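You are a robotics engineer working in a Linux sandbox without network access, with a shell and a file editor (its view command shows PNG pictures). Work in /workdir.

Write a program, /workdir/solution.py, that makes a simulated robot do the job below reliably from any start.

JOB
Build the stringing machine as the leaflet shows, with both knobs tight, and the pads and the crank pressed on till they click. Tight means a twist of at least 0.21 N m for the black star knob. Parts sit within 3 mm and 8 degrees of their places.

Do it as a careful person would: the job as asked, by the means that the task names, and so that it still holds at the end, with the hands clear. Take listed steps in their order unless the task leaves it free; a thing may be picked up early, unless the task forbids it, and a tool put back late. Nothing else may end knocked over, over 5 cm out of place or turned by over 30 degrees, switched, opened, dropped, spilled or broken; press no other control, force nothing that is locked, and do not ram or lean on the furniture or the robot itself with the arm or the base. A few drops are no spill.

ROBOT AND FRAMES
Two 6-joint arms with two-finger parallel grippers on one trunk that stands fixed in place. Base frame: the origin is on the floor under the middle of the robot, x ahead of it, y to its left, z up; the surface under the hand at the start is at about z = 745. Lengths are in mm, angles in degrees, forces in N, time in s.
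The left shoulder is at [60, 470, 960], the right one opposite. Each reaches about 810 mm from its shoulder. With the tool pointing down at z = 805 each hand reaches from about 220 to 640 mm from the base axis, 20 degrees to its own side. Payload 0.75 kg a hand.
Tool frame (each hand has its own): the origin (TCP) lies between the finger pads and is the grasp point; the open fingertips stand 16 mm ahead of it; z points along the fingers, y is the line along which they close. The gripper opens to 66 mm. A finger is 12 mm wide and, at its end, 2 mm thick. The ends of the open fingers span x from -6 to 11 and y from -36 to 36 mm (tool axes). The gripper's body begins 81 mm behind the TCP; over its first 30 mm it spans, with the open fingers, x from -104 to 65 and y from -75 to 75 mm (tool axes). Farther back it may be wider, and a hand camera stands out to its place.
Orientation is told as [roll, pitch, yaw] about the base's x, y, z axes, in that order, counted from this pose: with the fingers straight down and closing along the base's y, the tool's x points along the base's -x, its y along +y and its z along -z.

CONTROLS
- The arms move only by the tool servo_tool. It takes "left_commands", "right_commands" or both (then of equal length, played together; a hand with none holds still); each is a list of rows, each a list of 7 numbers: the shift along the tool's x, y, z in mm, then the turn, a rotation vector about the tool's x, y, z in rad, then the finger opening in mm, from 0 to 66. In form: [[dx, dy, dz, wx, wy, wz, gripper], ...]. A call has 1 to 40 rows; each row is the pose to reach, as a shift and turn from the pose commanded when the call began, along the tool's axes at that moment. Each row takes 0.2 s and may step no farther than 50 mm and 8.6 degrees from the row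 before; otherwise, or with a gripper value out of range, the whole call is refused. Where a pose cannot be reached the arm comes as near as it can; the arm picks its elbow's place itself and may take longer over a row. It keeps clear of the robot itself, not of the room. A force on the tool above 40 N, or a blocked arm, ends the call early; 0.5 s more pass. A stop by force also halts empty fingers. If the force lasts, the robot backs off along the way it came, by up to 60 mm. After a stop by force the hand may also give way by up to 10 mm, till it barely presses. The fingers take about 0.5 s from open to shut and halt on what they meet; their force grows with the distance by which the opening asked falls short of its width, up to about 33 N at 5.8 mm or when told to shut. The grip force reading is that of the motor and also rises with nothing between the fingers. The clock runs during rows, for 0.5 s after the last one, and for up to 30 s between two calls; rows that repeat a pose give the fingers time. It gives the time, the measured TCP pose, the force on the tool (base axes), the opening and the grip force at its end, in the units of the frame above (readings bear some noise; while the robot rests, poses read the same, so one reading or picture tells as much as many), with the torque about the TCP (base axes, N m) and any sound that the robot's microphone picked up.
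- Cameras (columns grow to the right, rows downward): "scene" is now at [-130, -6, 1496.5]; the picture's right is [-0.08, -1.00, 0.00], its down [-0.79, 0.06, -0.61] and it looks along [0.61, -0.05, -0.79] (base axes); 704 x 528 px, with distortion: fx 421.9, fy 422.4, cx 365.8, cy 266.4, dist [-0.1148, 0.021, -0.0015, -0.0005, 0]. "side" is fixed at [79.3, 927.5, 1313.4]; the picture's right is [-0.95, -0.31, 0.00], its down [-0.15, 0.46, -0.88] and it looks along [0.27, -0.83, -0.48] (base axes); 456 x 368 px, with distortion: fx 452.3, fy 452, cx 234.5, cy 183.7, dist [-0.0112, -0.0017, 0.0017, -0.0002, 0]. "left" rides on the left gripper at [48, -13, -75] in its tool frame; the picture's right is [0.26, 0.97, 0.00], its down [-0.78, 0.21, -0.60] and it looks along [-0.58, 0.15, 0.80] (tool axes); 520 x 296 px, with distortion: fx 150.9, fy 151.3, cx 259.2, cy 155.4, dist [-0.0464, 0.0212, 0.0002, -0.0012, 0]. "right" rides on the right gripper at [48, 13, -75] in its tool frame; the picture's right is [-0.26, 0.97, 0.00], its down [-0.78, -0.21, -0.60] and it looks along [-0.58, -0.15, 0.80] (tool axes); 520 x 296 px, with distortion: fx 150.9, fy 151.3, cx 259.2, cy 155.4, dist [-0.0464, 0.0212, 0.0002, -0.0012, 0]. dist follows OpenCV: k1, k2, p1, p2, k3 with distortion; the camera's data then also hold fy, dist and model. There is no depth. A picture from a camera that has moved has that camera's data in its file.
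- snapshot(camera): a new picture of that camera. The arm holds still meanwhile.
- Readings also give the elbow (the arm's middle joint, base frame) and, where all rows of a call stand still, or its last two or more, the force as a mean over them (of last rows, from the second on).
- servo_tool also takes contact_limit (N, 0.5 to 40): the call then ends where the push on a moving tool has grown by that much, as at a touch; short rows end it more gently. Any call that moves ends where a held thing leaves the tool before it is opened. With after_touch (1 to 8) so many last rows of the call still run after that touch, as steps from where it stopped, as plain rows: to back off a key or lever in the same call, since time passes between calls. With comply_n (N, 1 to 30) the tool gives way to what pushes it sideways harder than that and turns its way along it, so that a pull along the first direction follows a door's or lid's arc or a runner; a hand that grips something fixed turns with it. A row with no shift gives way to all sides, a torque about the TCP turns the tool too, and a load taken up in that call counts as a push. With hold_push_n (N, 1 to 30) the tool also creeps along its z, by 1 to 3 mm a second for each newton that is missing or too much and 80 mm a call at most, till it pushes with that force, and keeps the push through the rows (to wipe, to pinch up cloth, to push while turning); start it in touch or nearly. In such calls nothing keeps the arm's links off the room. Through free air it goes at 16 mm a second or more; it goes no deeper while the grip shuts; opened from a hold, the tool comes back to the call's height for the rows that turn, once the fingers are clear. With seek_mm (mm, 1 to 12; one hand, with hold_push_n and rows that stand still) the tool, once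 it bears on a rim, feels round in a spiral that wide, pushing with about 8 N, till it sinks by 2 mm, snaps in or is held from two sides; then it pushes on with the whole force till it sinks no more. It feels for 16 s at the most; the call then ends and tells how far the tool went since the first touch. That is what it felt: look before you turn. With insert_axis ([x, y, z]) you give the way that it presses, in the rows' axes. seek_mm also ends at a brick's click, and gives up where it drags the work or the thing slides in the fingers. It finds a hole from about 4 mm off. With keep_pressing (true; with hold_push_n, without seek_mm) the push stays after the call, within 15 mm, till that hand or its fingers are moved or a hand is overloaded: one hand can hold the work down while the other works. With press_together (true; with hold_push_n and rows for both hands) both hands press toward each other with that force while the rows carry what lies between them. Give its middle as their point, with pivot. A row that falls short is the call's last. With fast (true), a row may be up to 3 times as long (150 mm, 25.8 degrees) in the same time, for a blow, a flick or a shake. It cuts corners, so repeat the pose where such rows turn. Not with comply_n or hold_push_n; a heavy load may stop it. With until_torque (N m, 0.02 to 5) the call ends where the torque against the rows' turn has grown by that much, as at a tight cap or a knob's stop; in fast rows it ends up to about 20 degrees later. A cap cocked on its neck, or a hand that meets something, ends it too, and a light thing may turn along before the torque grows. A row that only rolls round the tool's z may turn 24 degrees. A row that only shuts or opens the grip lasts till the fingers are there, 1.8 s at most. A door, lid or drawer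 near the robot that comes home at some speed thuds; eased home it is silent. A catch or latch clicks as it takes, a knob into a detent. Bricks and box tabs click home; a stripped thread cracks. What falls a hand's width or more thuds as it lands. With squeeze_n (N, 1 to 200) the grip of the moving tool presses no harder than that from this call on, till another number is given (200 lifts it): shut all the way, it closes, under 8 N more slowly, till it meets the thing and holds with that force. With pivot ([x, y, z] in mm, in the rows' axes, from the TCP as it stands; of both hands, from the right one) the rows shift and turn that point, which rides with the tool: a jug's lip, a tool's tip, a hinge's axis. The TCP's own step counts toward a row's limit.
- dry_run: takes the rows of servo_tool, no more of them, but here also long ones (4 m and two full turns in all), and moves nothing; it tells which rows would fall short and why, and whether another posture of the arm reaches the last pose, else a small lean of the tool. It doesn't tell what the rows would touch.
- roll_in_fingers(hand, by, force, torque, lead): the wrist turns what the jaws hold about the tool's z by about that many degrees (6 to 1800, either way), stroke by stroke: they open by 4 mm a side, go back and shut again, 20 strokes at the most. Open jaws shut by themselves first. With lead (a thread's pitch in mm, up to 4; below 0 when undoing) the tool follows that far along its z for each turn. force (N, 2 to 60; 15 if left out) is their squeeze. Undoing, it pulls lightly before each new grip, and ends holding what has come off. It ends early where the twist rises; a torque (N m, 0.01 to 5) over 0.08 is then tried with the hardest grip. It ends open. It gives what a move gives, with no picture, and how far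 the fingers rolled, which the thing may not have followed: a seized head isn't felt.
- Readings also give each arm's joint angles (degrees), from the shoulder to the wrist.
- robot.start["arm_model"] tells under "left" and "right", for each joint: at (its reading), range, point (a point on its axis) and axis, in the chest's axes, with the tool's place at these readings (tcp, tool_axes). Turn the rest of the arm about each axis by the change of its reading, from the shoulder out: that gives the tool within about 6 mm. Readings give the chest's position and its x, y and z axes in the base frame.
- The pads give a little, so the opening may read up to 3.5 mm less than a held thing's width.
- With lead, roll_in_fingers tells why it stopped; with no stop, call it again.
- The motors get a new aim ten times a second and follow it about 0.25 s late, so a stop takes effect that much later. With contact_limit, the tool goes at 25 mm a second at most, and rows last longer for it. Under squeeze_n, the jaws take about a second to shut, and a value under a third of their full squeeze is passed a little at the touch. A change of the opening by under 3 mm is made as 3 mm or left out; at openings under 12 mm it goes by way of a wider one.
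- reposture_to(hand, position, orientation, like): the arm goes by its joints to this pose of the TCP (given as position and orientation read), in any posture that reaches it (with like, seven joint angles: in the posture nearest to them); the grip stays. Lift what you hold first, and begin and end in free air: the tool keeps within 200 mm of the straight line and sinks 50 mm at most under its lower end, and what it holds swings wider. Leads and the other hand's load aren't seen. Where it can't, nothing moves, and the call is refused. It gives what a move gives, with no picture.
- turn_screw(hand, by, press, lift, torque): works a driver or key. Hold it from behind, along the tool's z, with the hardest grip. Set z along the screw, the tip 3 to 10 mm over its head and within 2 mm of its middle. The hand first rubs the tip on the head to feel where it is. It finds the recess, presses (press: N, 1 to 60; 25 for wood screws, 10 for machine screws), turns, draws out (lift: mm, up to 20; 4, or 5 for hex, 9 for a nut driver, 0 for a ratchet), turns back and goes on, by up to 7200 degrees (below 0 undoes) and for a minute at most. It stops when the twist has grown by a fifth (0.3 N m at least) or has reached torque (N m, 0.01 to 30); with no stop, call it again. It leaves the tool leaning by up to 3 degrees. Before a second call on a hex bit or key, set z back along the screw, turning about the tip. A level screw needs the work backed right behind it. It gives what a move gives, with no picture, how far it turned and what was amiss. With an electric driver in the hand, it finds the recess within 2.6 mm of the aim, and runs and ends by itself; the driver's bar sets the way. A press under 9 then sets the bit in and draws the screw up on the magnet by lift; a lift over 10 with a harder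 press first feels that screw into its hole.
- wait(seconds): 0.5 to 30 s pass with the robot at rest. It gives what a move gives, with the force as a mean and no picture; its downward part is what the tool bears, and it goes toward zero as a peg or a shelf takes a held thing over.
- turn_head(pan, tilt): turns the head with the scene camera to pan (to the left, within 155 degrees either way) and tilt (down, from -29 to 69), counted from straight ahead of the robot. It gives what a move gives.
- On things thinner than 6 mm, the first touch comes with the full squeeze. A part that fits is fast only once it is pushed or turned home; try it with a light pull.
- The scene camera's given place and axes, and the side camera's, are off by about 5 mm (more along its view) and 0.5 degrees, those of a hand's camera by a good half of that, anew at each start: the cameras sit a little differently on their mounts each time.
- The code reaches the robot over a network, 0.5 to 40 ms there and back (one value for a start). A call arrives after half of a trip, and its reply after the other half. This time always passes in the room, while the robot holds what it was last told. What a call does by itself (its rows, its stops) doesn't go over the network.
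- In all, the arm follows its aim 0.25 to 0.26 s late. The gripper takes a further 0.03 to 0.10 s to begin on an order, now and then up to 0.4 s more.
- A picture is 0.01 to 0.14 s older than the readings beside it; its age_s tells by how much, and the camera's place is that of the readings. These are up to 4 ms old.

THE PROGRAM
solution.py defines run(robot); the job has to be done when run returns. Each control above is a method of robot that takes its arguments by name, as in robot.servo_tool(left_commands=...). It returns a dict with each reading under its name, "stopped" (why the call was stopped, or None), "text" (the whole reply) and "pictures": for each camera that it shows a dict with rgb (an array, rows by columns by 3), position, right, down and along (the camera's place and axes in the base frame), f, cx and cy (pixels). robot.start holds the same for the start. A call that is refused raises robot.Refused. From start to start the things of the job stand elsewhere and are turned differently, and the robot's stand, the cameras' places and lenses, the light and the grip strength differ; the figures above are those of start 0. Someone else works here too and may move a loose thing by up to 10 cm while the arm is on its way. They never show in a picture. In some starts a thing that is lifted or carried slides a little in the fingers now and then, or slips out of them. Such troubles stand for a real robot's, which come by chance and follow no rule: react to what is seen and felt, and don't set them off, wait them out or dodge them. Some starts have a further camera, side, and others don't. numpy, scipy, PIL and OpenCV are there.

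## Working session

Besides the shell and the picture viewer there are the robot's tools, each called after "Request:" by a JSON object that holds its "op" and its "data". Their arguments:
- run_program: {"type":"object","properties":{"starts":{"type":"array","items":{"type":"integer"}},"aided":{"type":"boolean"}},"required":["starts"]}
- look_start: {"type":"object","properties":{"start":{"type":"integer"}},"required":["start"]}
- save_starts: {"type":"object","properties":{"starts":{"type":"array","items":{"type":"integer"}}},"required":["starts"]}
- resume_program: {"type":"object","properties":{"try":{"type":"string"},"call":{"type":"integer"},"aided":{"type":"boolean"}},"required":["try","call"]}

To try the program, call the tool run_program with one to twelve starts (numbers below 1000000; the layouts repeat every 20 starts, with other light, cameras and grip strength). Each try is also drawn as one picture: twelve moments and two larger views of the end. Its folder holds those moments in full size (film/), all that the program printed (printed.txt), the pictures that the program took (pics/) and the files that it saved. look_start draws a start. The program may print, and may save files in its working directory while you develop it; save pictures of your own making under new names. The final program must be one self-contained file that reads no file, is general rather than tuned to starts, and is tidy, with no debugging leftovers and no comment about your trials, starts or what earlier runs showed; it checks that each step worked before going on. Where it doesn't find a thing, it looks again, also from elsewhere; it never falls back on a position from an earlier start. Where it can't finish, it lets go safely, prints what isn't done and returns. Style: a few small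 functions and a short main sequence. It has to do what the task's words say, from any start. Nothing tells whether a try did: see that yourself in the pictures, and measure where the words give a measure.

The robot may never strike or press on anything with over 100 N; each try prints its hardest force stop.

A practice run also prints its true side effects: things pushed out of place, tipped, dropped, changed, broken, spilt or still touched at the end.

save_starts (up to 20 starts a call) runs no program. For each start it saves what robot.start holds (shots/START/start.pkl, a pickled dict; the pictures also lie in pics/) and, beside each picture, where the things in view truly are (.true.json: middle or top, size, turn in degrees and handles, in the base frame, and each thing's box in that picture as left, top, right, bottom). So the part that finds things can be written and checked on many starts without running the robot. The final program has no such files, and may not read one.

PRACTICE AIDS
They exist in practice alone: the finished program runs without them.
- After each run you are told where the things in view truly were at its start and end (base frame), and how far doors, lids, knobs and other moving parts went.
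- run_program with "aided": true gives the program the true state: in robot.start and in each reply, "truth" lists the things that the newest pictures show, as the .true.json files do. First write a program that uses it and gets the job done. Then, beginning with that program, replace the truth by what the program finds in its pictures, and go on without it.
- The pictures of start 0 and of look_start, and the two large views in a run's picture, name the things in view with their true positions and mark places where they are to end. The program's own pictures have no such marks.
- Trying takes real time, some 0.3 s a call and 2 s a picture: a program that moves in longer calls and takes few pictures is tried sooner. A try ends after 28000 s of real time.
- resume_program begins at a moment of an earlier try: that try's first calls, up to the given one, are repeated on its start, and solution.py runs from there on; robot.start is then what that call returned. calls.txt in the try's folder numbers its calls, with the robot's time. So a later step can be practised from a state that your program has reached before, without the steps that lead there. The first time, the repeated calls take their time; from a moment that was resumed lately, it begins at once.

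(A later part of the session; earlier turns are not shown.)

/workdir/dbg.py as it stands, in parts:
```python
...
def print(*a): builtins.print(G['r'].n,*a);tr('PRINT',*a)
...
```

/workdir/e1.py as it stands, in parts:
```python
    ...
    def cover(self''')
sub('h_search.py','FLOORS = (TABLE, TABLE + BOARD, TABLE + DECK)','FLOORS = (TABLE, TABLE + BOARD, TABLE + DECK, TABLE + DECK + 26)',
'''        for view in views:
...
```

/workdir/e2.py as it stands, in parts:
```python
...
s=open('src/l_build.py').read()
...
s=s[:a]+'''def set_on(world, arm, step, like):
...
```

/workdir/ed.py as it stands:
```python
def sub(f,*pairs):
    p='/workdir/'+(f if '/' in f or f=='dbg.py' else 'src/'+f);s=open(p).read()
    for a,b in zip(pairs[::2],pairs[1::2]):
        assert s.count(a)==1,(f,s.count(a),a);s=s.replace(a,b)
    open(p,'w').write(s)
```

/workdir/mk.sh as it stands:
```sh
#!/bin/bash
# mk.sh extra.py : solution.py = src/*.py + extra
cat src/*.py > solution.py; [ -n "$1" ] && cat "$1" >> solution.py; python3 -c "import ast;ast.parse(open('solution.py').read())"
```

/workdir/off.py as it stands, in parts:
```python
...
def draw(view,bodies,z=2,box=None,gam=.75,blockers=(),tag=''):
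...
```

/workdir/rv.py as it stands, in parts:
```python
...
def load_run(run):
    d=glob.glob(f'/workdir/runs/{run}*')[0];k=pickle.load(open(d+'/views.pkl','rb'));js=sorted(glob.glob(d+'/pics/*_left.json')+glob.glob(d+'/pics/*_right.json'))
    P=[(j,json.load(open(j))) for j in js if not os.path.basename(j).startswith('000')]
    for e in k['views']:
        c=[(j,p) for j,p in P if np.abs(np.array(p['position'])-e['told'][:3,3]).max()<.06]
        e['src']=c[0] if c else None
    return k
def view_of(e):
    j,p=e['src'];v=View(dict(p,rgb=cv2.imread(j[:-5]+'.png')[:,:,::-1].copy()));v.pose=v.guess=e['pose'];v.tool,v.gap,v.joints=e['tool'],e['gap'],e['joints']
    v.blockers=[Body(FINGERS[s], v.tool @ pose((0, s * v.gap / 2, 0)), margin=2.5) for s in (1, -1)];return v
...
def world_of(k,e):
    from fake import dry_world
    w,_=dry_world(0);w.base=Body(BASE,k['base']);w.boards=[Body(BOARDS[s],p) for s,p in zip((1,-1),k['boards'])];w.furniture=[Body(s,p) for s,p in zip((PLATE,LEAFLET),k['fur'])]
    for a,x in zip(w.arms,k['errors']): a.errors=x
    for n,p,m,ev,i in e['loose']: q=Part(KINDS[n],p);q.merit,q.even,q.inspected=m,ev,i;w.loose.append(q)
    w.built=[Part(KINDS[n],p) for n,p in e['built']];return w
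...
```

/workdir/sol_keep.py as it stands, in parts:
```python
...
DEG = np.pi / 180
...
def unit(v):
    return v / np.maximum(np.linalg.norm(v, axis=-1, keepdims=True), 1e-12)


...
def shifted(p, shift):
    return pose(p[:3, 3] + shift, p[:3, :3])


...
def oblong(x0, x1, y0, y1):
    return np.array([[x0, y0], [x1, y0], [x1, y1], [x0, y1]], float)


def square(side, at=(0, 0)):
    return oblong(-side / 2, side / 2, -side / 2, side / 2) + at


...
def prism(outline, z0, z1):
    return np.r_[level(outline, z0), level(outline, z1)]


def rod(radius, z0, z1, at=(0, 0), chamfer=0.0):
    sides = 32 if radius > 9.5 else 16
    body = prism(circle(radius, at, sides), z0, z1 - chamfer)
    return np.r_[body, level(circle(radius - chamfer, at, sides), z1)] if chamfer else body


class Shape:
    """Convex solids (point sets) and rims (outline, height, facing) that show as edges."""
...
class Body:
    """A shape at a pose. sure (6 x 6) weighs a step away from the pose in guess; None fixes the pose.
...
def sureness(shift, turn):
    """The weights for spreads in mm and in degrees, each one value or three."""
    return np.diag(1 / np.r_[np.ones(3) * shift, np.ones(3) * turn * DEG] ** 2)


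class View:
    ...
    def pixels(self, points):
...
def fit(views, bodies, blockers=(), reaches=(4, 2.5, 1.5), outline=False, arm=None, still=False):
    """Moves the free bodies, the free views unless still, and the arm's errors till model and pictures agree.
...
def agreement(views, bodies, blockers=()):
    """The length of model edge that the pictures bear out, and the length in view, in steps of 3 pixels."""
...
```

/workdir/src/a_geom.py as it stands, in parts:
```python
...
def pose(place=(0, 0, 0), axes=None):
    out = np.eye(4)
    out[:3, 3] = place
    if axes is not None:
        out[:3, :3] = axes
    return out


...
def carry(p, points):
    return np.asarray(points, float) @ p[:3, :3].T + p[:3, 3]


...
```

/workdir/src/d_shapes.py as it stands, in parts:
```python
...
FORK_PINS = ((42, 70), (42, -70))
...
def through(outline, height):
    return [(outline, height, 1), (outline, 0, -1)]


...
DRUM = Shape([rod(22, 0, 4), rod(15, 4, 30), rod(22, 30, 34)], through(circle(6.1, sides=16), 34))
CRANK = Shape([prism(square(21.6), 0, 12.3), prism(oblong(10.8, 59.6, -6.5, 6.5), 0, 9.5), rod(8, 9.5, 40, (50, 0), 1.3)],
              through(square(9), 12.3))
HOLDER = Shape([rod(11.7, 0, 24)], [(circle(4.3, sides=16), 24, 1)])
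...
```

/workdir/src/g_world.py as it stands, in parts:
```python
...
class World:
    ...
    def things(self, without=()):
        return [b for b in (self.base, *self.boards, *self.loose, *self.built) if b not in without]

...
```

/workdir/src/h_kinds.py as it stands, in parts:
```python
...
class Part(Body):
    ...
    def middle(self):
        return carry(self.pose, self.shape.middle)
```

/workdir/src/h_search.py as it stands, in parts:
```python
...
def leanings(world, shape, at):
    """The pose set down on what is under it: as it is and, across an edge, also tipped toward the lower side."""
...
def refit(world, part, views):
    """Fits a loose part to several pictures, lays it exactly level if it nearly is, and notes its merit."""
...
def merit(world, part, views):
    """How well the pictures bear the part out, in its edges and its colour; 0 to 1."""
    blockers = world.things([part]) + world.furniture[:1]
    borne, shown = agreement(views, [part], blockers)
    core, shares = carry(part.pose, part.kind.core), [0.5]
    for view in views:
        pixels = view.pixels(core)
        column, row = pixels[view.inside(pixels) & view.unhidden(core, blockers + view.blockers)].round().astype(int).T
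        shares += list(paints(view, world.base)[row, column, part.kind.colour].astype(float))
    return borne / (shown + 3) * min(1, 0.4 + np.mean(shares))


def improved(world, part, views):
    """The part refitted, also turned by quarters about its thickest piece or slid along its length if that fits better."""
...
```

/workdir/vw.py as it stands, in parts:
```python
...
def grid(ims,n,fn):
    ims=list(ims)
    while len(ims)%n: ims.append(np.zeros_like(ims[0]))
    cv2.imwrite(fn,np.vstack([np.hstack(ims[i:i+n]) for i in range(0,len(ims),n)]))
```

```bash
cd /workdir && ./mk.sh dbg.py && cat > t30.py <<'E'
# regression on logged inspections
from rv import *
import re,time
def cases(runs):
  for d in runs:
    k=None
    for l in open(d+'/trace.txt'):
        m=re.match(r'(\d+)/\d+ inspect (\w+) (\S+) (\w+) \[(.*?)\] \[(.*?)\] T\[(.*?)\] y(\S+) t(\S+)',l)
        if m and (len(sys.argv)<2 or m[2] in sys.argv[1].split(',')):
            k=k or load_run(os.path.basename(d));n=int(m[1]);E=[e for e in k['views'] if e['n']<=n][-3:]
            if not all(e['src'] for e in E): continue
            mid=np.array(m[5].split(),float);T=mid+np.array(m[7].split(),float)
            w=world_of(k,E[0]);c=[p for p in w.loose if p.kind.name==m[2]]
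            if not c: continue
            p=min(c,key=lambda p:np.linalg.norm(p.middle()-mid));w.loose.remove(p)
            yield d[5:],n,w,p,[view_of(e) for e in E],T,float(m[3]),mid,m[9]
if __name__=='__main__':
  for d,n,w,p,views,T,m0,mid,tilt in cases(sorted(glob.glob('runs/04[289]_*')+glob.glob('runs/05[1-9]_*'))):
    t=time.time();s=improved(w,p,views)
    if abs(T-mid)[2]>2.5 or abs(T-s.middle())[2]>2.5 or m0<.45 or abs(s.merit-m0)>.04: print(d,n,p.kind.name,'t',tilt,'was %.2f'%m0,(T-mid).round(1),'now %.2f'%s.merit,(T-s.middle()).round(1),s.even,'%.1fs'%(time.time()-t),flush=True)
E
timeout 550 python t30.py
```

```text
042_start48 619 pad t 90 was 0.62 [-4.3 -0.8  2.3] now 0.76 [-3.9 -0.6 -0.1] False 0.5s
042_start58 314 fork t 8 was 0.54 [ 4.2 -9.9 -3.1] now 0.54 [ 4.2 -9.9 -3.1] False 0.1s
042_start60 236 fork t 0 was 0.58 [-8.4  2.9 -1.6] now 0.53 [-8.5  3.  -0. ] True 0.1s
042_start60 277 fork t 0 was 0.49 [-3.5  5.6 -1.8] now 0.44 [-3.9  5.4 -0. ] True 0.1s
042_start61 686 pad t 90 was 0.70 [-3.7 -2.7  1.8] now 0.62 [-4.2 -3.3 -1.2] False 0.5s
042_start62 938 crank t 91 was 0.51 [ 0.9  1.8 -2.8] now 0.51 [ 0.9  1.8 -2.8] True 0.3s
048_start65 1067 crank t 90 was 0.54 [-8.7  2.9 -9.6] now 0.54 [-8.7  2.9 -9.6] False 0.3s
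048_start65 1119 crank t 0 was 0.42 [-5.4  5.7  0. ] now 0.42 [-5.4  5.7 -0. ] True 0.3s
048_start66 474 ring t 0 was 0.43 [ 0.7 -5.6  0.3] now 0.43 [ 0.7 -5.6  0.3] False 0.0s
048_start71 1428 pad t 90 was 0.66 [-7.3 -4.6  2.6] now 0.66 [-7.3 -4.6  2.6] False 0.5s
049_start66 1046 crank t 100 was 0.40 [-10.   -2.1  -5.2] now 0.40 [-10.   -2.1  -5.2] False 0.6s
049_start70 1096 crank t 90 was 0.49 [ 4.1  0.9 -7.1] now 0.49 [ 4.1  0.9 -7.1] False 0.4s
```

```bash
cd /workdir && cat > t31.py <<'E'
from t30 import *
out=[]
for d,n,w,p,views,T,m0,mid,tilt in cases(['runs/048_start65','runs/049_start66','runs/049_start70']):
    if n not in (1067,1046,1096): continue
    s=improved(w,p,views);print(d,'prior',p.middle().round(),p.merit.round(2),'got',s.middle().round(),round(s.merit,2),'T',T)
    for dz in (-4,-8,-12):
        q=refit(w,Part(p.kind,shifted(s.pose,Z*dz)),views);print('  ',dz,q.middle().round(),round(q.merit,2))
    for at in leanings(w,p.shape,s.pose):
        q=refit(w,Part(p.kind,at),views);print('   lean',q.middle().round(),round(q.merit,2))
    for v in views:
        c=v.pixels(s.middle()[None])[0].astype(int);out.append(draw(v,[s],4,(max(c[0]-50,0),max(c[1]-45,0),max(c[0]-50,0)+100,max(c[1]-45,0)+90),tag=d))
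grid(out,3,'v/rv.png')
E
python t31.py crank
```

```text
048_start65 prior [ 336. -592.  765.] 0.58 got [ 340. -592.  774.] 0.54 T [ 331.  -589.3  764. ]
   -4 [ 338. -593.  769.] 0.35
   -8 [ 339. -592.  768.] 0.33
   -12 [ 337. -591.  768.] 0.44
   lean [ 338. -593.  783.] 0.17
   lean [ 339. -593.  780.] 0.2
   lean [ 340. -592.  771.] 0.26
   lean [ 339. -593.  770.] 0.34
049_start66 prior [ 325. -488.  761.] 0.64 got [ 329. -492.  766.] 0.4 T [ 319.2 -494.3  761. ]
   -4 [ 329. -492.  766.] 0.25
   -8 [ 331. -491.  761.] 0.32
   -12 [ 330. -491.  763.] 0.4
   lean [ 329. -492.  775.] 0.15
   lean [ 329. -492.  769.] 0.27
   lean [ 329. -491.  762.] 0.48
   lean [ 330. -492.  766.] 0.25
049_start70 prior [ 321. -484.  765.] 0.59 got [ 321. -481.  771.] 0.49 T [ 325.4 -480.2  764. ]
   -4 [ 321. -483.  770.] 0.35
   -8 [ 320. -482.  769.] 0.36
   -12 [ 320. -483.  765.] 0.46
   lean [ 322. -482.  776.] 0.21
   lean [ 321. -483.  770.] 0.36
```

View /workdir/v/rv.png

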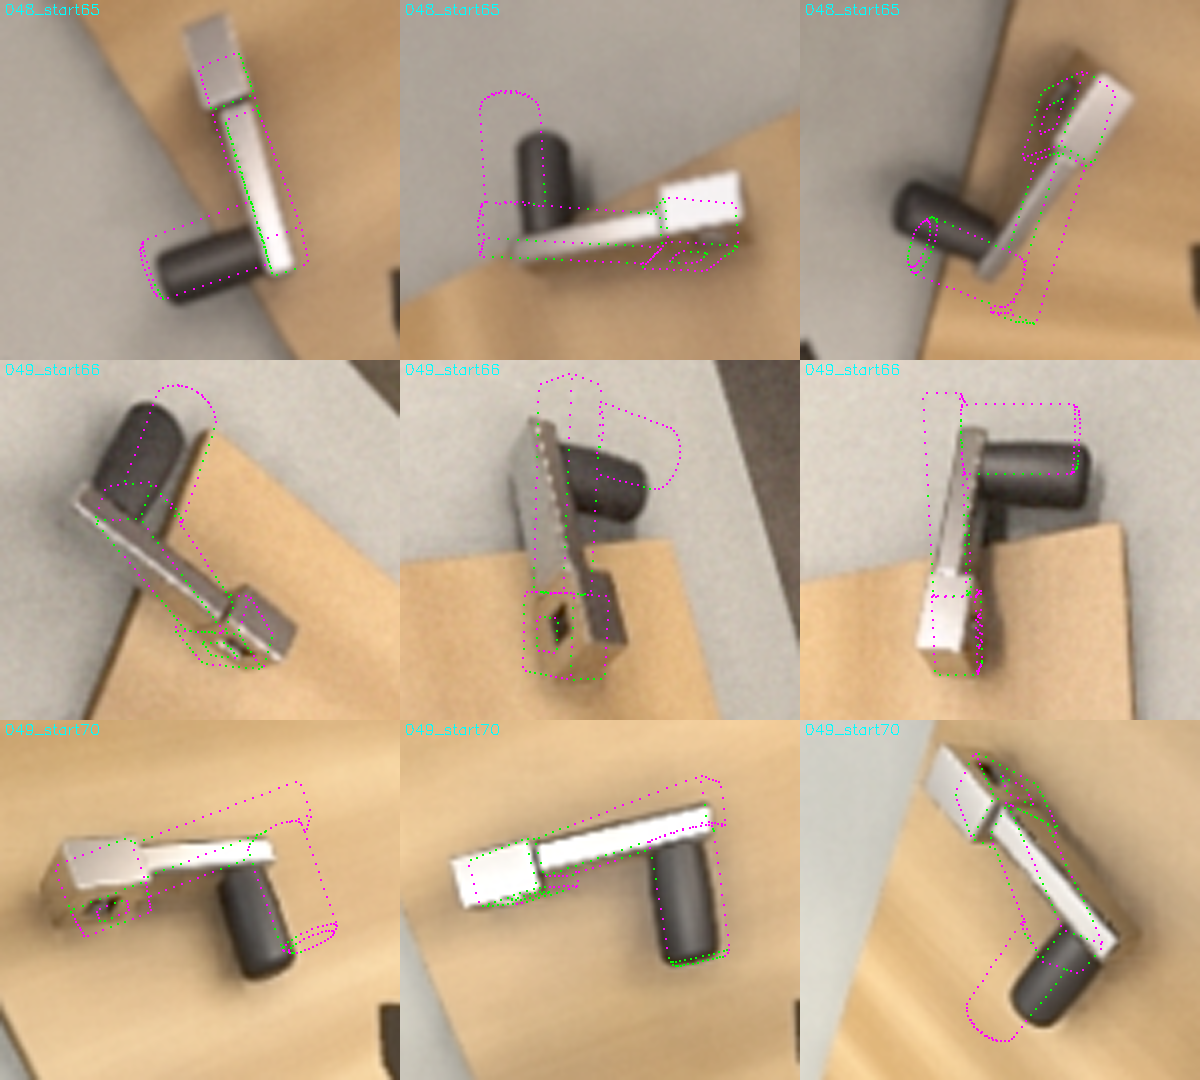

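```bash
cd /workdir && cat > t32.py <<'E'
from t30 import *
for d,n,w,p,views,T,m0,mid,tilt in cases(['runs/048_start65','runs/049_start70']):
    if n not in (1067,1096): continue
    s=improved(w,p,views);print(d,s.merit,merit(w,s,views),carry(s.pose,s.shape.corners)[:,2].min(),s.pose[:3,:3].round(2).tolist())
    print(s.shape.corners.round(1).tolist())
E
python t32.py crank; grep -n "corners" src/a_geom.py
```

```text
048_start65 0.5356121147830754 0.17906931417762384 745.0 [[0.77, -0.55, -0.33], [-0.29, 0.16, -0.94], [0.57, 0.82, -0.03]]
[[-10.8, -10.8, 0.0], [10.8, -10.8, 0.0], [10.8, 10.8, 0.0], [-10.8, 10.8, 0.0], [-10.8, -10.8, 12.3], [10.8, -10.8, 12.3], [10.8, 10.8, 12.3], [-10.8, 10.8, 12.3], [10.8, -6.5, 0.0], [59.6, -6.5, 0.0], [59.6, 6.5, 0.0], [10.8, 6.5, 0.0], [10.8, -6.5, 9.5], [59.6, -6.5, 9.5], [59.6, 6.5, 9.5], [10.8, 6.5, 9.5], [57.9, 1.6, 9.5], [56.7, 4.5, 9.5], [54.5, 6.7, 9.5], [51.6, 7.9, 9.5], [48.4, 7.9, 9.5], [45.5, 6.7, 9.5], [43.3, 4.5, 9.5], [42.1, 1.6, 9.5], [42.1, -1.6, 9.5], [43.3, -4.5, 9.5], [45.5, -6.7, 9.5], [48.4, -7.9, 9.5], [51.6, -7.9, 9.5], [54.5, -6.7, 9.5], [56.7, -4.5, 9.5], [57.9, -1.6, 9.5], [57.9, 1.6, 38.7], [56.7, 4.5, 38.7], [54.5, 6.7, 38.7], [51.6, 7.9, 38.7], [48.4, 7.9, 38.7], [45.5, 6.7, 38.7], [43.3, 4.5, 38.7], [42.1, 1.6, 38.7], [42.1, -1.6, 38.7], [43.3, -4.5, 38.7], [45.5, -6.7, 38.7], [48.4, -7.9, 38.7], [51.6, -7.9, 38.7], [54.5, -6.7, 38.7], [56.7, -4.5, 38.7], [57.9, -1.6, 38.7], [56.7, 1.3, 40.0], [55.6, 3.8, 40.0], [53.8, 5.6, 40.0], [51.3, 6.7, 40.0], [48.7, 6.7, 40.0], [46.2, 5.6, 40.0], [44.4, 3.8, 40.0], [43.3, 1.3, 40.0], [43.3, -1.3, 40.0], [44.4, -3.8, 40.0], [46.2, -5.6, 40.0], [48.7, -6.7, 40.0], [51.3, -6.7, 40.0], [53.8, -5.6, 40.0], [55.6, -3.8, 40.0], [56.7, -1.3, 40.0]]
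049_start70 0.4892305164400113 0.20665327985284074 745.0 [[0.07, -0.06, 1.0], [0.88, -0.46, -0.09], [0.46, 0.89, 0.02]]
[[-10.8, -10.8, 0.0], [10.8, -10.8, 0.0], [10.8, 10.8, 0.0], [-10.8, 10.8, 0.0], [-10.8, -10.8, 12.3], [10.8, -10.8, 12.3], [10.8, 10.8, 12.3], [-10.8, 10.8, 12.3], [10.8, -6.5, 0.0], [59.6, -6.5, 0.0], [59.6, 6.5, 0.0], [10.8, 6.5, 0.0], [10.8, -6.5, 9.5], [59.6, -6.5, 9.5], [59.6, 6.5, 9.5], [10.8, 6.5, 9.5], [57.9, 1.6, 9.5], [56.7, 4.5, 9.5], [54.5, 6.7, 9.5], [51.6, 7.9, 9.5], [48.4, 7.9, 9.5], [45.5, 6.7, 9.5], [43.3, 4.5, 9.5], [42.1, 1.6, 9.5], [42.1, -1.6, 9.5], [43.3, -4.5, 9.5], [45.5, -6.7, 9.5], [48.4, -7.9, 9.5], [51.6, -7.9, 9.5], [54.5, -6.7, 9.5], [56.7, -4.5, 9.5], [57.9, -1.6, 9.5], [57.9, 1.6, 38.7], [56.7, 4.5, 38.7], [54.5, 6.7, 38.7], [51.6, 7.9, 38.7], [48.4, 7.9, 38.7], [45.5, 6.7, 38.7], [43.3, 4.5, 38.7], [42.1, 1.6, 38.7], [42.1, -1.6, 38.7], [43.3, -4.5, 38.7], [45.5, -6.7, 38.7], [48.4, -7.9, 38.7], [51.6, -7.9, 38.7], [54.5, -6.7, 38.7], [56.7, -4.5, 38.7], [57.9, -1.6, 38.7], [56.7, 1.3, 40.0], [55.6, 3.8, 40.0], [53.8, 5.6, 40.0], [51.3, 6.7, 40.0], [48.7, 6.7, 40.0], [46.2, 5.6, 40.0], [44.4, 3.8, 40.0], [43.3, 1.3, 40.0], [43.3, -1.3, 40.0], [44.4, -3.8, 40.0], [46.2, -5.6, 40.0], [48.7, -6.7, 40.0], [51.3, -6.7, 40.0], [53.8, -5.6, 40.0], [55.6, -3.8, 40.0], [56.7, -1.3, 40.0]]
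117:            for i, (corners, others) in enumerate(zip(hull.simplices, hull.neighbors)):
121:                        a, b = points[np.delete(corners, k)]
137:        self.corners = np.vstack(solids)
138:        self.middle = (self.corners.min(0) + self.corners.max(0)) / 2
139:        self.radius = np.linalg.norm(self.corners - self.middle, axis=1).max()
```

```bash
cd /workdir && python - <<'E'
from ed import sub
sub('h_search.py','''    blockers = world.things([part]) + world.furniture[:1]
    borne''','''    blockers = world.things([part, *world.boards]) + world.furniture[:1]
    borne''')
E
./mk.sh dbg.py; timeout 550 python t30.py; cat t5.py 2>/dev/null | head -5; ls *.py | tr '\n' ' '
```

```text
042_start48 619 pad t 90 was 0.62 [-4.3 -0.8  2.3] now 0.76 [-3.9 -0.6 -0.1] False 0.5s
042_start58 314 fork t 8 was 0.54 [ 4.2 -9.9 -3.1] now 0.54 [ 4.2 -9.9 -3.1] False 0.1s
042_start60 236 fork t 0 was 0.58 [-8.4  2.9 -1.6] now 0.53 [-8.5  3.  -0. ] True 0.1s
042_start60 277 fork t 0 was 0.49 [-3.5  5.6 -1.8] now 0.44 [-3.9  5.4 -0. ] True 0.1s
042_start61 686 pad t 90 was 0.70 [-3.7 -2.7  1.8] now 0.62 [-4.2 -3.3 -1.2] False 0.5s
042_start62 938 crank t 91 was 0.51 [ 0.9  1.8 -2.8] now 0.51 [ 0.9  1.8 -2.8] True 0.4s
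048_start65 1067 crank t 90 was 0.54 [-8.7  2.9 -9.6] now 0.52 [-4.4  2.8 -0.8] True 0.4s
048_start65 1119 crank t 0 was 0.42 [-5.4  5.7  0. ] now 0.42 [-5.4  5.7 -0. ] True 0.4s
048_start66 474 ring t 0 was 0.43 [ 0.7 -5.6  0.3] now 0.42 [ 0.7 -5.6  0.3] False 0.1s
048_start71 1428 pad t 90 was 0.66 [-7.3 -4.6  2.6] now 0.67 [-7.3 -4.6  2.6] False 0.5s
049_start66 1046 crank t 100 was 0.40 [-10.   -2.1  -5.2] now 0.37 [-6.4 -3.7  0.5] False 0.4s
049_start70 1096 crank t 90 was 0.49 [ 4.1  0.9 -7.1] now 0.49 [ 4.2  3.7 -0.8] True 0.4s
from off import *
import sys
def test(run,gam):
    L,k=load(run);R=[]
    bs=[Body(BASE,k['base'])]
ba.py ba2.py dbg.py dbg_r.py dbg_x.py dev.py ds.py e1.py e2.py e3.py ed.py fake.py fr.py geo.py ih.py ih2.py ih3.py lib.py off.py pk.py pm.py rv.py shp0.py sol_keep.py solution.py st.py st2.py st3.py t1.py t10.py t11.py t2.py t20.py t21.py t22.py t23.py t24.py t25.py t26.py t27.py t28.py t29.py t3.py t30.py t31.py t32.py t4.py t5.py t6.py t7.py t8.py t9.py tp.py vw.py x1.py x2.py x3.py x4.py x4lib.py x4run.py x5.py x5lib.py x5run.py x6lib.py x6run.py x7run.py x8run.py x9.py xa.py xb.py xc.py xd.py xlib.py 
```

```bash
cd /workdir && sed -i '/for dz in/,/lean/d; /q=refit/d' t31.py && sed -i 's/\[s\],4,(max(c\[0\]-50,0),max(c\[1\]-45,0),max(c\[0\]-50,0)+100,max(c\[1\]-45,0)+90)/[s],5,(max(c[0]-45,0),max(c[1]-40,0),max(c[0]-45,0)+90,max(c[1]-40,0)+80)/' t31.py && python t31.py crank
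```

```text
048_start65 prior [ 336. -592.  765.] 0.58 got [ 335. -592.  765.] 0.52 T [ 331.  -589.3  764. ]
049_start66 prior [ 325. -488.  761.] 0.64 got [ 326. -491.  760.] 0.37 T [ 319.2 -494.3  761. ]
049_start70 prior [ 321. -484.  765.] 0.59 got [ 321. -484.  765.] 0.49 T [ 325.4 -480.2  764. ]
```

View /workdir/v/rv.png

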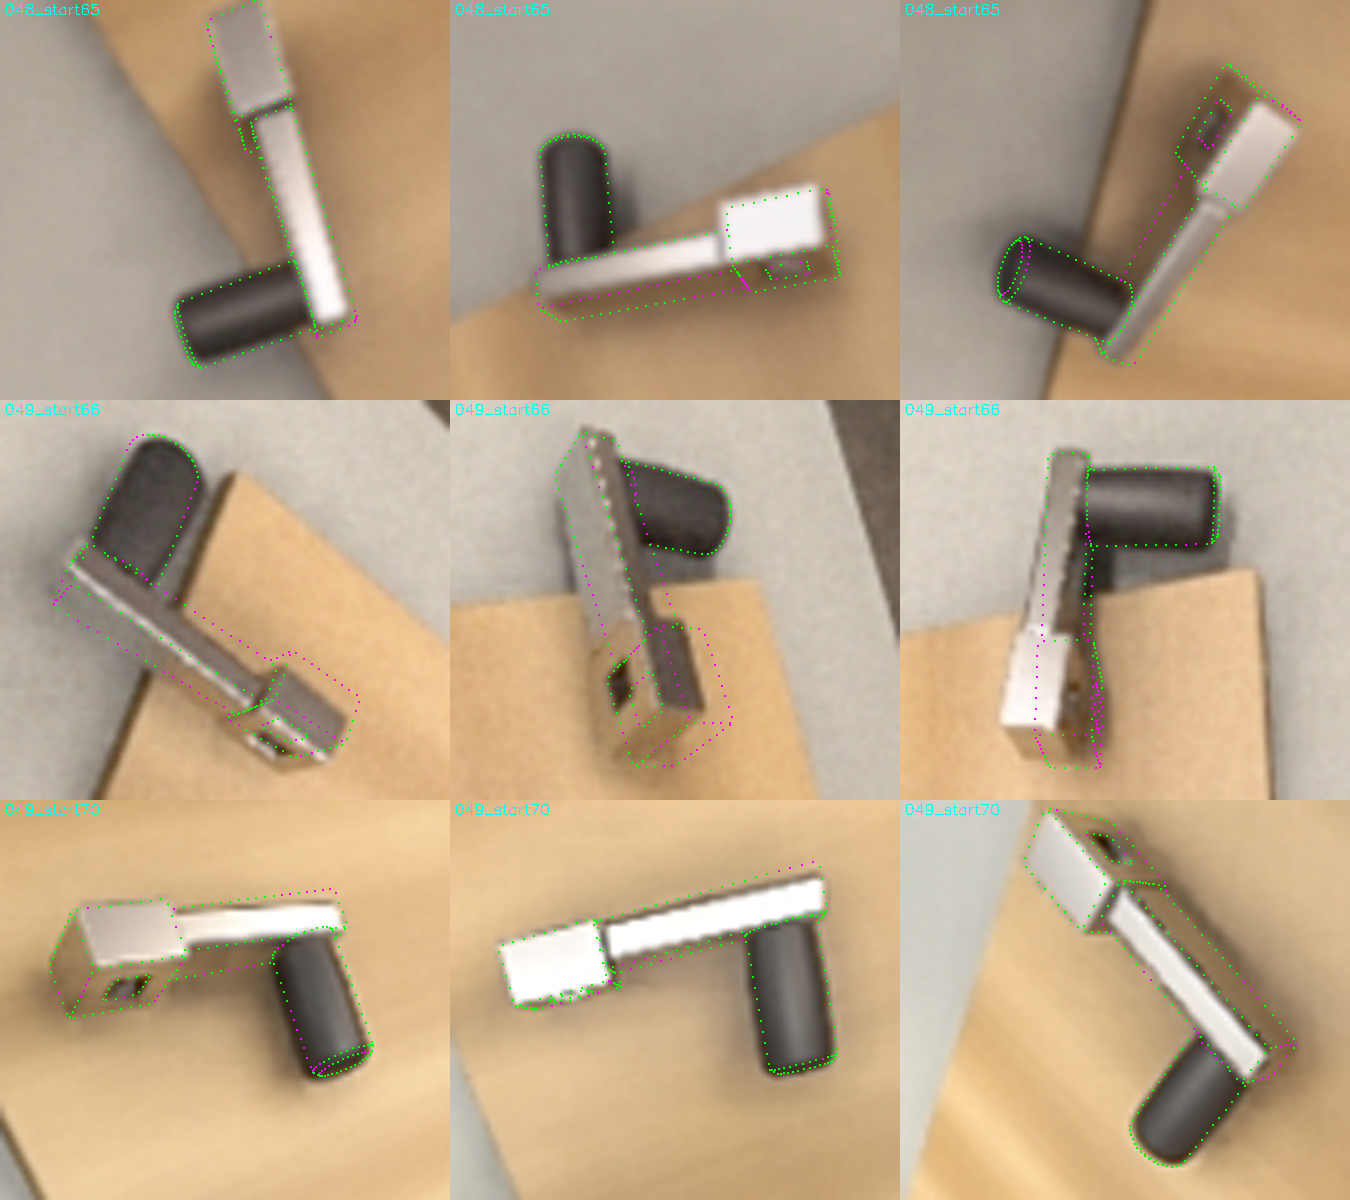

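```bash
cd /workdir && cat > t33.py <<'E'
from t30 import *
C=[]
for d,n,w,p,views,T,m0,mid,tilt in cases(sorted(glob.glob('runs/04[289]_*'))):
    s=improved(w,p,views);C.append([w,s.pose,views,s.merit,tilt])
print(len(C),[(round(c[3],2),c[4]) for c in C])
def shape(x):
    h,hz,a0,a1,aw,ae,r,top,hx,bore=x
    return Shape([prism(square(2*h),0,hz),prism(oblong(h,ae,-aw,aw),a0,a1),rod(r,a1,top,(hx,0),1.3)],through(square(bore),hz))
def score(x,keep=False):
    S=shape(x);tot=[]
    for c in C:
        b=Body(S,c[1],sureness(3,5));fit(c[2],[b],c[0].boards,(2.5,1.5,1.5),still=True);tot.append(np.divide(*agreement(c[2],[b])))
        if keep: c[1]=b.pose
    return np.mean(tot) if not keep else np.round(tot,2)
x=np.array([10.8,12.3,0,9.5,6.5,59.6,8,40,50,9]);best=score(x);print(best)
for step in (1,.5,.25):
    for it in range(2):
        for i in range(len(x)):
            for sg in (1,-1):
                while True:
                    y=x.copy();y[i]+=sg*step;s=score(y)
                    if s>best+2e-4: x,best=y,s
                    else: break
        print(step,x.round(2).tolist(),round(best,3),score(x,True),flush=True)
E
timeout 570 python t33.py crank
```

```text
36 [(np.float64(0.59), '90'), (np.float64(0.65), '0'), (np.float64(0.61), '90'), (np.float64(0.64), '0'), (np.float64(0.57), '100'), (np.float64(0.53), '90'), (np.float64(0.64), '0'), (np.float64(0.57), '90'), (np.float64(0.65), '0'), (np.float64(0.51), '91'), (np.float64(0.62), '0'), (np.float64(0.54), '90'), (np.float64(0.59), '0'), (np.float64(0.57), '90'), (np.float64(0.5), '0'), (np.float64(0.52), '90'), (np.float64(0.52), '90'), (np.float64(0.42), '0'), (np.float64(0.53), '90'), (np.float64(0.66), '0'), (np.float64(0.61), '90'), (np.float64(0.64), '0'), (np.float64(0.37), '100'), (np.float64(0.59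), '100'), (np.float64(0.57), '90'), (np.float64(0.68), '0'), (np.float64(0.49), '90'), (np.float64(0.57), '90'), (np.float64(0.6), '90'), (np.float64(0.65), '0'), (np.float64(0.53), '90'), (np.float64(0.55), '90'), (np.float64(0.64), '0'), (np.float64(0.54), '90'), (np.float64(0.63), '0'), (np.float64(0.6), '90')]
0.6012645654801315
1 [10.8, 12.3, 1.0, 8.5, 7.5, 59.6, 8.0, 40.0, 50.0, 9.0] 0.645 [0.66 0.71 0.72 0.67 0.63 0.63 0.69 0.68 0.65 0.6  0.68 0.67 0.64 0.63 0.65 0.61 0.55 0.46 0.67 0.66 0.67 0.65 0.42 0.67 0.67 0.71 0.65 0.65 0.66 0.72 0.64 0.65 0.66
 0.61 0.67 0.65]
1 [10.8, 12.3, 1.0, 8.5, 7.5, 59.6, 8.0, 40.0, 50.0, 9.0] 0.645 [0.67 0.71 0.72 0.67 0.63 0.63 0.69 0.68 0.65 0.6  0.68 0.67 0.64 0.63 0.66 0.61 0.55 0.47 0.67 0.66 0.67 0.65 0.44 0.67 0.66 0.71 0.65 0.65 0.66 0.72 0.64 0.65 0.66
 0.61 0.67 0.65]
0.5 [10.8, 12.8, 1.0, 8.5, 7.5, 59.6, 8.5, 39.5, 50.0, 9.0] 0.656 [0.68 0.7  0.72 0.66 0.64 0.65 0.69 0.7  0.65 0.61 0.67 0.67 0.64 0.66 0.65 0.63 0.57 0.46 0.69 0.66 0.67 0.65 0.61 0.66 0.68 0.71 0.65 0.67 0.68 0.71 0.67 0.65 0.66
 0.63 0.67 0.64]
0.5 [10.8, 12.8, 1.0, 8.0, 7.0, 59.6, 8.5, 39.5, 50.0, 9.0] 0.662 [0.7  0.7  0.68 0.67 0.62 0.66 0.68 0.7  0.66 0.63 0.67 0.68 0.66 0.69 0.65 0.62 0.54 0.46 0.69 0.68 0.67 0.65 0.64 0.67 0.69 0.71 0.68 0.69 0.71 0.7  0.68 0.64 0.68
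 0.63 0.67 0.66]
0.25 [10.8, 12.55, 0.75, 8.0, 7.0, 59.6, 8.25, 39.5, 50.25, 9.0] 0.664 [0.7  0.71 0.72 0.68 0.64 0.65 0.68 0.7  0.66 0.62 0.68 0.68 0.67 0.67 0.65 0.62 0.55 0.47 0.69 0.68 0.68 0.66 0.65 0.68 0.69 0.72 0.67 0.68 0.7  0.71 0.67 0.65 0.68
 0.63 0.68 0.66]
0.25 [10.8, 12.55, 0.75, 7.75, 7.0, 59.6, 8.25, 39.5, 50.25, 9.0] 0.665 [0.7  0.71 0.7  0.68 0.62 0.65 0.68 0.69 0.66 0.63 0.68 0.68 0.67 0.68 0.65 0.61 0.54 0.46 0.69 0.69 0.67 0.66 0.64 0.68 0.69 0.72 0.68 0.68 0.71 0.71 0.67 0.65 0.68
 0.62 0.68 0.67]
```

```bash
cd /workdir && python - <<'E'
from ed import sub
sub('d_shapes.py','''CRANK = Shape([prism(square(21.6), 0, 12.3), prism(oblong(10.8, 59.6, -6.5, 6.5), 0, 9.5), rod(8, 9.5, 40, (50, 0), 1.3)],
              through(square(9), 12.3))''','''CRANK = Shape([prism(square(21.6), 0, 12.4), prism(oblong(10.8, 59.6, -7, 7), 0.6, 7.9), rod(8.2, 7.9, 39.6, (50.2, 0), 1.3)],
              through(square(9), 12.4))''')
s=open('t33.py').read()
a,b=s.index('def shape'),s.index('def score')
s=s[:a]+'''def shape(x):
    h,t,tl,tw,r1,r2,tipw,tipl,pr,top,bore,wx=x
    def arm(pin):
        way = unit(np.array([wx, np.sign(pin[1]) * 50]));turns = np.linspace(-90, 90, 7) * DEG
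        tip = pin + np.outer(np.cos(turns), way * tipl) + np.outer(np.sin(turns), way[::-1] * [tipw, -tipw])
        return prism(np.r_[tip, np.array([[r1, h+.1], [r2, h+.1]]) * np.sign(pin)], 0, t)
    return Shape([prism(square(2*h), 0, t), prism(oblong(tl, -h-.1, -tw, tw), 0, t)]+ [solid for pin in FORK_PINS for solid in (arm(pin), rod(pr, t, top, pin))], through(square(bore), t))
'''+s[b:]
s=s.replace('[10.8,12.3,0,9.5,6.5,59.6,8,40,50,9]','[19.9,9.2,-36,14,-8,17,12,10.5,3.7,22,13,36]').replace('for step in (1,.5,.25)','for step in (1,.4)').replace('print(len(C),[(round(c[3],2),c[4]) for c in C])','C=C[:24];print(len(C))')
open('t34.py','w').write(s)
E
./mk.sh dbg.py; timeout 570 python t34.py fork
```

```text
24
0.6135971527512614
1 [19.9, 9.2, -36.0, 14.0, -9.0, 18.0, 12.0, 9.5, 3.7, 20.0, 13.0, 36.0] 0.622 [0.63 0.67 0.54 0.58 0.65 0.68 0.6  0.66 0.56 0.69 0.6  0.52 0.55 0.59 0.63 0.62 0.7  0.61 0.52 0.64 0.68 0.68 0.68 0.68]
1 [19.9, 9.2, -36.0, 14.0, -8.0, 18.0, 12.0, 9.5, 3.7, 20.0, 13.0, 36.0] 0.624 [0.64 0.68 0.55 0.57 0.66 0.68 0.6  0.66 0.55 0.71 0.6  0.52 0.55 0.59 0.63 0.62 0.7  0.61 0.51 0.64 0.68 0.68 0.68 0.68]
0.4 [19.5, 9.2, -36.0, 14.0, -8.8, 17.2, 12.4, 9.5, 3.7, 20.4, 13.0, 36.0] 0.635 [0.65 0.7  0.55 0.58 0.66 0.68 0.62 0.69 0.57 0.71 0.6  0.54 0.55 0.6  0.65 0.63 0.73 0.62 0.51 0.64 0.69 0.69 0.7  0.7 ]
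0.4 [19.5, 9.2, -36.0, 14.0, -8.4, 17.2, 12.4, 9.5, 3.7, 20.4, 13.0, 36.0] 0.636 [0.65 0.7  0.55 0.58 0.66 0.67 0.62 0.69 0.57 0.72 0.6  0.54 0.55 0.6  0.65 0.63 0.73 0.62 0.51 0.64 0.69 0.69 0.7  0.7 ]
```

```bash
cd /workdir && ls && wc -l src/*.py && cat mk.sh && cat dbg.py && ls runs | tail -15
```

```text
a.txt
b.txt
ba.py
ba2.py
dbg.py
dbg_r.py
dbg_x.py
dev.py
ds.py
e1.py
e2.py
e3.py
ed.py
fake.py
found.pkl
fr.py
geo.py
ih.py
ih2.py
ih3.py
init.pkl
layouts.pkl
layouts_old.pkl
lib.py
mk.sh
o1.txt
o2.txt
off.py
pics
pk.py
pm.py
runs
rv.py
s1.pkl
s2.pkl
s3.pkl
shots
shp0.py
sol_keep.py
solution.py
src
src_bak1
src_bak2
src_bak3
src_bak4
src_bak5
src_bak6
st.py
st2.py
st3.py
start0
t1.py
t10.py
t11.py
t2.py
t20.py
t21.py
t22.py
t23.py
t24.py
t25.py
t26.py
t27.py
t28.py
t29.py
t3.py
t30.py
t31.py
t32.py
t33.py
t34.py
t4.py
t5.py
t6.py
t7.py
t8.py
t9.py
tp.py
trace.txt
v
vw.py
x1.py
x2.py
x3.py
x4.py
x4lib.py
x4run.py
x5.py
x5lib.py
x5run.py
x6lib.py
x6run.py
x7run.py
x8run.py
x9.py
xa.py
xb.py
xc.py
xd.py
xlib.py
   186 src/a_geom.py
   202 src/b_view.py
    59 src/c_kin.py
    62 src/d_shapes.py
   237 src/e_arm.py
   131 src/f_base.py
   205 src/g_world.py
    77 src/h_kinds.py
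   207 src/h_search.py
   234 src/i_plan.py
    61 src/j_steps.py
   206 src/k_hands.py
   312 src/l_build.py
  2179 total
#!/bin/bash
# mk.sh extra.py : solution.py = src/*.py + extra
cat src/*.py > solution.py; [ -n "$1" ] && cat "$1" >> solution.py; python3 -c "import ast;ast.parse(open('solution.py').read())"

# ======== development harness (not part of the final program)
import pickle,time,builtins,traceback,resource
np.set_printoptions(precision=1,suppress=True,linewidth=200)
RESUME=None
TR=open('trace.txt','w');VIEWS=[];D=[1,1,1,57.3,57.3,57.3];G={}
NAMES={'white bearing ring':'ring','turntable bar':'bar','yellow lock pin':'pin','black tower':'tower','support fork':'fork','toothed wheel':'wheel','green string drum':'drum','black star knob':'knob','red side pad':'pad','winding crank':'crank'}
class Spy:
    def __init__(s,r): s.r=r;s.start=r.start;s.Refused=r.Refused;s.n=RESUME[1] if RESUME else 0;s.t=0;s.truth=[];s.np=0
    def __getattr__(s,n):
        f=getattr(s.r,n)
        def g(**k):
            s.n+=1
            try: rep=f(**k)
            except s.Refused as e: s.n-=1;tr('REFUSED',n,e);raise
            s.t=rep.get('t',s.t);s.truth=rep.get('truth',s.truth) if n=='snapshot' else s.truth
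            ex=[l.replace('the commanded pose is now the measured one','').replace('tool went since the first touch','').replace('it sank and bears again, or is held from two sides','sank').replace('stopped in row','stop')[:130] for l in rep['text'].split('\n') if not l.startswith(('t:','left','right','chest','head','stops so far'))]
            if ex and n!='snapshot': tr('   >',*ex)
            return rep
        return g
def tr(*a): builtins.print('%d/%.0f'%(G['r'].n,G['r'].t),*a,file=TR,flush=True)
def print(*a): builtins.print(G['r'].n,*a);tr('PRINT',*a)
def lean(t): return int(np.degrees(np.arccos(np.clip(-t[2,2],-1,1))))
def truth(name,near):
    w=G['w'];off=w.furniture[0].pose[:3,3]*[1,1,0];ts=[t for t in G['r'].truth if NAMES.get(t['name'])==name]
    if not ts: return ''
    t=min(ts,key=lambda t:np.linalg.norm(t['centre']+off-near));return 'T%s y%.0f t%.0f'%(t['centre']+off-near,t['yaw'],t['tilt'])
def wrap(owner,name,after):
    f=globals()[name] if owner is None else getattr(owner,name)
    def g(*a,**k):
        pre=after.pre(*a) if hasattr(after,'pre') else None
        r=f(*a,**k);after(r,*a,**({'pre':pre} if hasattr(after,'pre') else {}));return r
    globals().__setitem__(name,g) if owner is None else setattr(owner,name,g)
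def barturn(w): b=G['steps'][1].part;return wrapped(yaw_of(inverse(w.base.pose)@b.pose),np.pi)/DEG if b else 0
def F(a): return 'F%s'%np.array(a.reading('contact_force'))
def snapshot_world(w): return dict(loose=[(p.kind.name,p.pose,p.merit,p.even,p.inspected) for p in w.loose],built=[(p.kind.name,p.pose) for p in w.built],held=[(a.held.kind.name,a.in_hand) if a.held else None for a in w.arms])
class Lite:
    def __init__(s,v): s.v=v
    def freeze(s):
        if s.v is not None: v=s.v;s.d=dict(pose=v.pose,tool=v.tool,gap=v.gap,joints=v.joints,told=v.told);s.v=None
def _look(v,a):
    VIEWS.append((G['r'].n,a.name,Lite(v),snapshot_world(G['w'])))
    if G['w'].furniture:
        for e in VIEWS[:-4]: e[2].freeze()
wrap(Arm,'look',_look)
CALLS=[]
def _play(r,a,*x):
    for b in (a,a.other): CALLS.append((G['r'].n,b.side,b is a,b.adrift,b.load,b.aim,b.joints,np.r_[b.reading('contact_force'),b.reading('ft_torque')],b.reading('joint angles')))
wrap(Arm,'play',_play)
wrap(None,'merit',lambda r,*a:(G.__setitem__('m',r),G.setdefault('ms',[]).append(r)))
wrap(None,'take',lambda r,w,a,s,i:tr('take',s.part.kind.name,a.name,r,'merit %.2f lean %d open %d gap %.1f'%(G['m'],lean(s.tools[i[1:]]),s.openings[i],a.gap),s.part.middle()))
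wrap(None,'inspect',lambda r,w,p:tr('inspect',p.kind.name,'%.2f'%p.merit,p.even,p.middle(),p.pose[:3,2],truth(p.kind.name,p.middle())))
def _sight(r,w,a,pre): at=r@a.tool()@a.in_hand;g=gap_between(at,r@a.tool()@a.as_taken)*D;G['sight']='moved %s/%.0f %s bar %.1f'%(g[:3],np.linalg.norm(g[3:]),truth(a.held.kind.name,carry(at,a.held.shape.middle)),yaw_of(inverse(w.base.pose)@w.built[1].pose)/DEG if 0 else barturn(w));VIEWS[-1][3].update(snapshot_world(w))
_sight.pre=lambda *a:0
wrap(None,'sight',_sight)
def _peck(r,a,t,ab,lv,f): tr('  peck' if f else '  feel',G.pop('sight',''),'lean',lean(t),'set',G.pop('set',''),'end',gap_between(a.tool(),t)[:2],'lv %.0f'%lv,r if r is None else '%.1f'%(r-lv))
wrap(None,'peck',_peck)
wrap(Arm,'settle',lambda r,a,t,w=0:G.update(set=gap_between(a.tool(),t)[:2]))
wrap(Arm,'settle',lambda r,a,t,w=0:r or tr('  settle failed',gap_between(a.tool(),t)*D))
wrap(None,'lower',lambda r,a,t,s:tr(' lower',r,gap_between(a.tool(),t)*D,F(a)))
wrap(None,'press',lambda r,a,l:tr(' press',r,F(a)))
wrap(Arm,'bear_down',lambda r,a,f:tr('  bear',a.name,f,F(a)) if f>5 or a.clicked or a.reading('contact_force')[2]>24 else None)
wrap(None,'put',lambda r,w,a,at:tr('put',G.pop('sight',''),at[:3,3],at[:3,2]))
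def _gauge(r,w,s,pre): tr('gauge',s.kind.name,'%.1f'%r,gap_between(inverse(s.seat(w))@s.part.pose,np.eye(4))*D,'m %.2f'%max(G['ms'][pre:]),truth(s.kind.name,s.part.middle()));VIEWS[-1][3].update(snapshot_world(w));VIEWS[-2][3].update(snapshot_world(w))
_gauge.pre=lambda *a:len(G.get('ms',[]))
wrap(None,'gauge',_gauge)
wrap(None,'tighten',lambda r,a,s,h:tr(' tighten',r,'h %.1f'%h,'M %.2f'%a.reading('ft_torque')[2],'gap',a.gap,'angle %.0f'%s.angle(a.tool())))
wrap(None,'plan_strokes',lambda r,*a:tr('strokes',r.span,lean(r.grip)))
wrap(None,'straighten',lambda r,*a:r or tr('straightened'))
def _found(r,w,v,s,f,pre): tr('found',len(v),'views',[(p.kind.name,*p.middle().round().astype(int).tolist(),round(float(p.merit),2)) for p in w.loose if p not in pre],'missing',[k.name for k in w.missing()])
_found.pre=lambda w,*a:list(w.loose)
wrap(None,'find_parts',_found)
def save_state(w,steps):
    d=dict(base=w.base.pose,boards=[b.pose for b in w.boards],fur=[b.pose for b in w.furniture],last=w.last_seen,arms=[{k:getattr(a,k) for k in ('errors','picture_offset','aim','trim','way','opening','adrift')} for a in w.arms],
           steps=[(s.fast,s.done,(s.part.pose,s.part.guess) if s.part else None) for s in steps],**snapshot_world(w))
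    pickle.dump(d,open('state_%d.pkl'%G['r'].n,'wb'))
def load_state(w,steps,fn):
    d=pickle.load(open(fn,'rb'));w.base=Body(BASE,d['base']);w.boards=[Body(BOARDS[s],p) for s,p in zip((1,-1),d['boards'])];w.furniture=[Body(s,p) for s,p in zip((PLATE,LEAFLET),d['fur'])];w.last_seen=d['last']
    for a,e in zip(w.arms,d['arms']): a.__dict__.update(e)
    for n,p,m,e,i in d['loose']: q=Part(KINDS[n],p);q.merit,q.even,q.inspected=m,e,i;w.loose.append(q)
    for s,(f,dn,p) in zip(steps,d['steps']):
        s.fast,s.done=f,dn
        if p: s.hold(w,Part(s.kind,p[0]),inverse(s.at)@p[1]);s.part.pose=p[0]
_persist,_leaflet,_World,_survey,_run=persist,leaflet,World,survey,run
def persist(w,action,*a,**k):
    if action is advance:
        if a[0].done: return True
        save_state(w,G['steps']);tr('=====',a[0].kind.name)
    return _persist(w,action,*a,**k)
def leaflet(): G['steps']=_leaflet();return G['steps']
def World(r): G['w']=_World(r);return G['w']
def survey(w):
    if RESUME: load_state(w,G['steps'],'/workdir/runs/%s/state_%d.pkl'%RESUME)
    else: _survey(w)
def run(robot):
    r=G['r']=Spy(robot);t0=time.time()
    if RESUME: r.start=dict(r.start,pictures={h:{'position':[0,0,0]} for h in ('left','right')})
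    try: _run(r)
    except Exception: tr(traceback.format_exc());raise
    finally:
        w=G['w'];pickle.dump(dict(base=w.base and w.base.pose,boards=[b.pose for b in w.boards],fur=[b.pose for b in w.furniture],calls=CALLS,errors=[a.errors for a in w.arms],views=[v.freeze() or dict(n=n,hand=h,**v.d,**s) for n,h,v,s in VIEWS]),open('views.pkl','wb'))
        builtins.print('calls',r.n,'robot %.0f s'%r.t,'real %.0f s'%(time.time()-t0),'MB',resource.getrusage(resource.RUSAGE_SELF).ru_maxrss//1024)
048_start69
048_start70
048_start71
048_start72
049_start66
049_start70
049_start73
049_start74
049_start75
049_start76
049_start77
049_start78
049_start79
049_start80
050_start77
```

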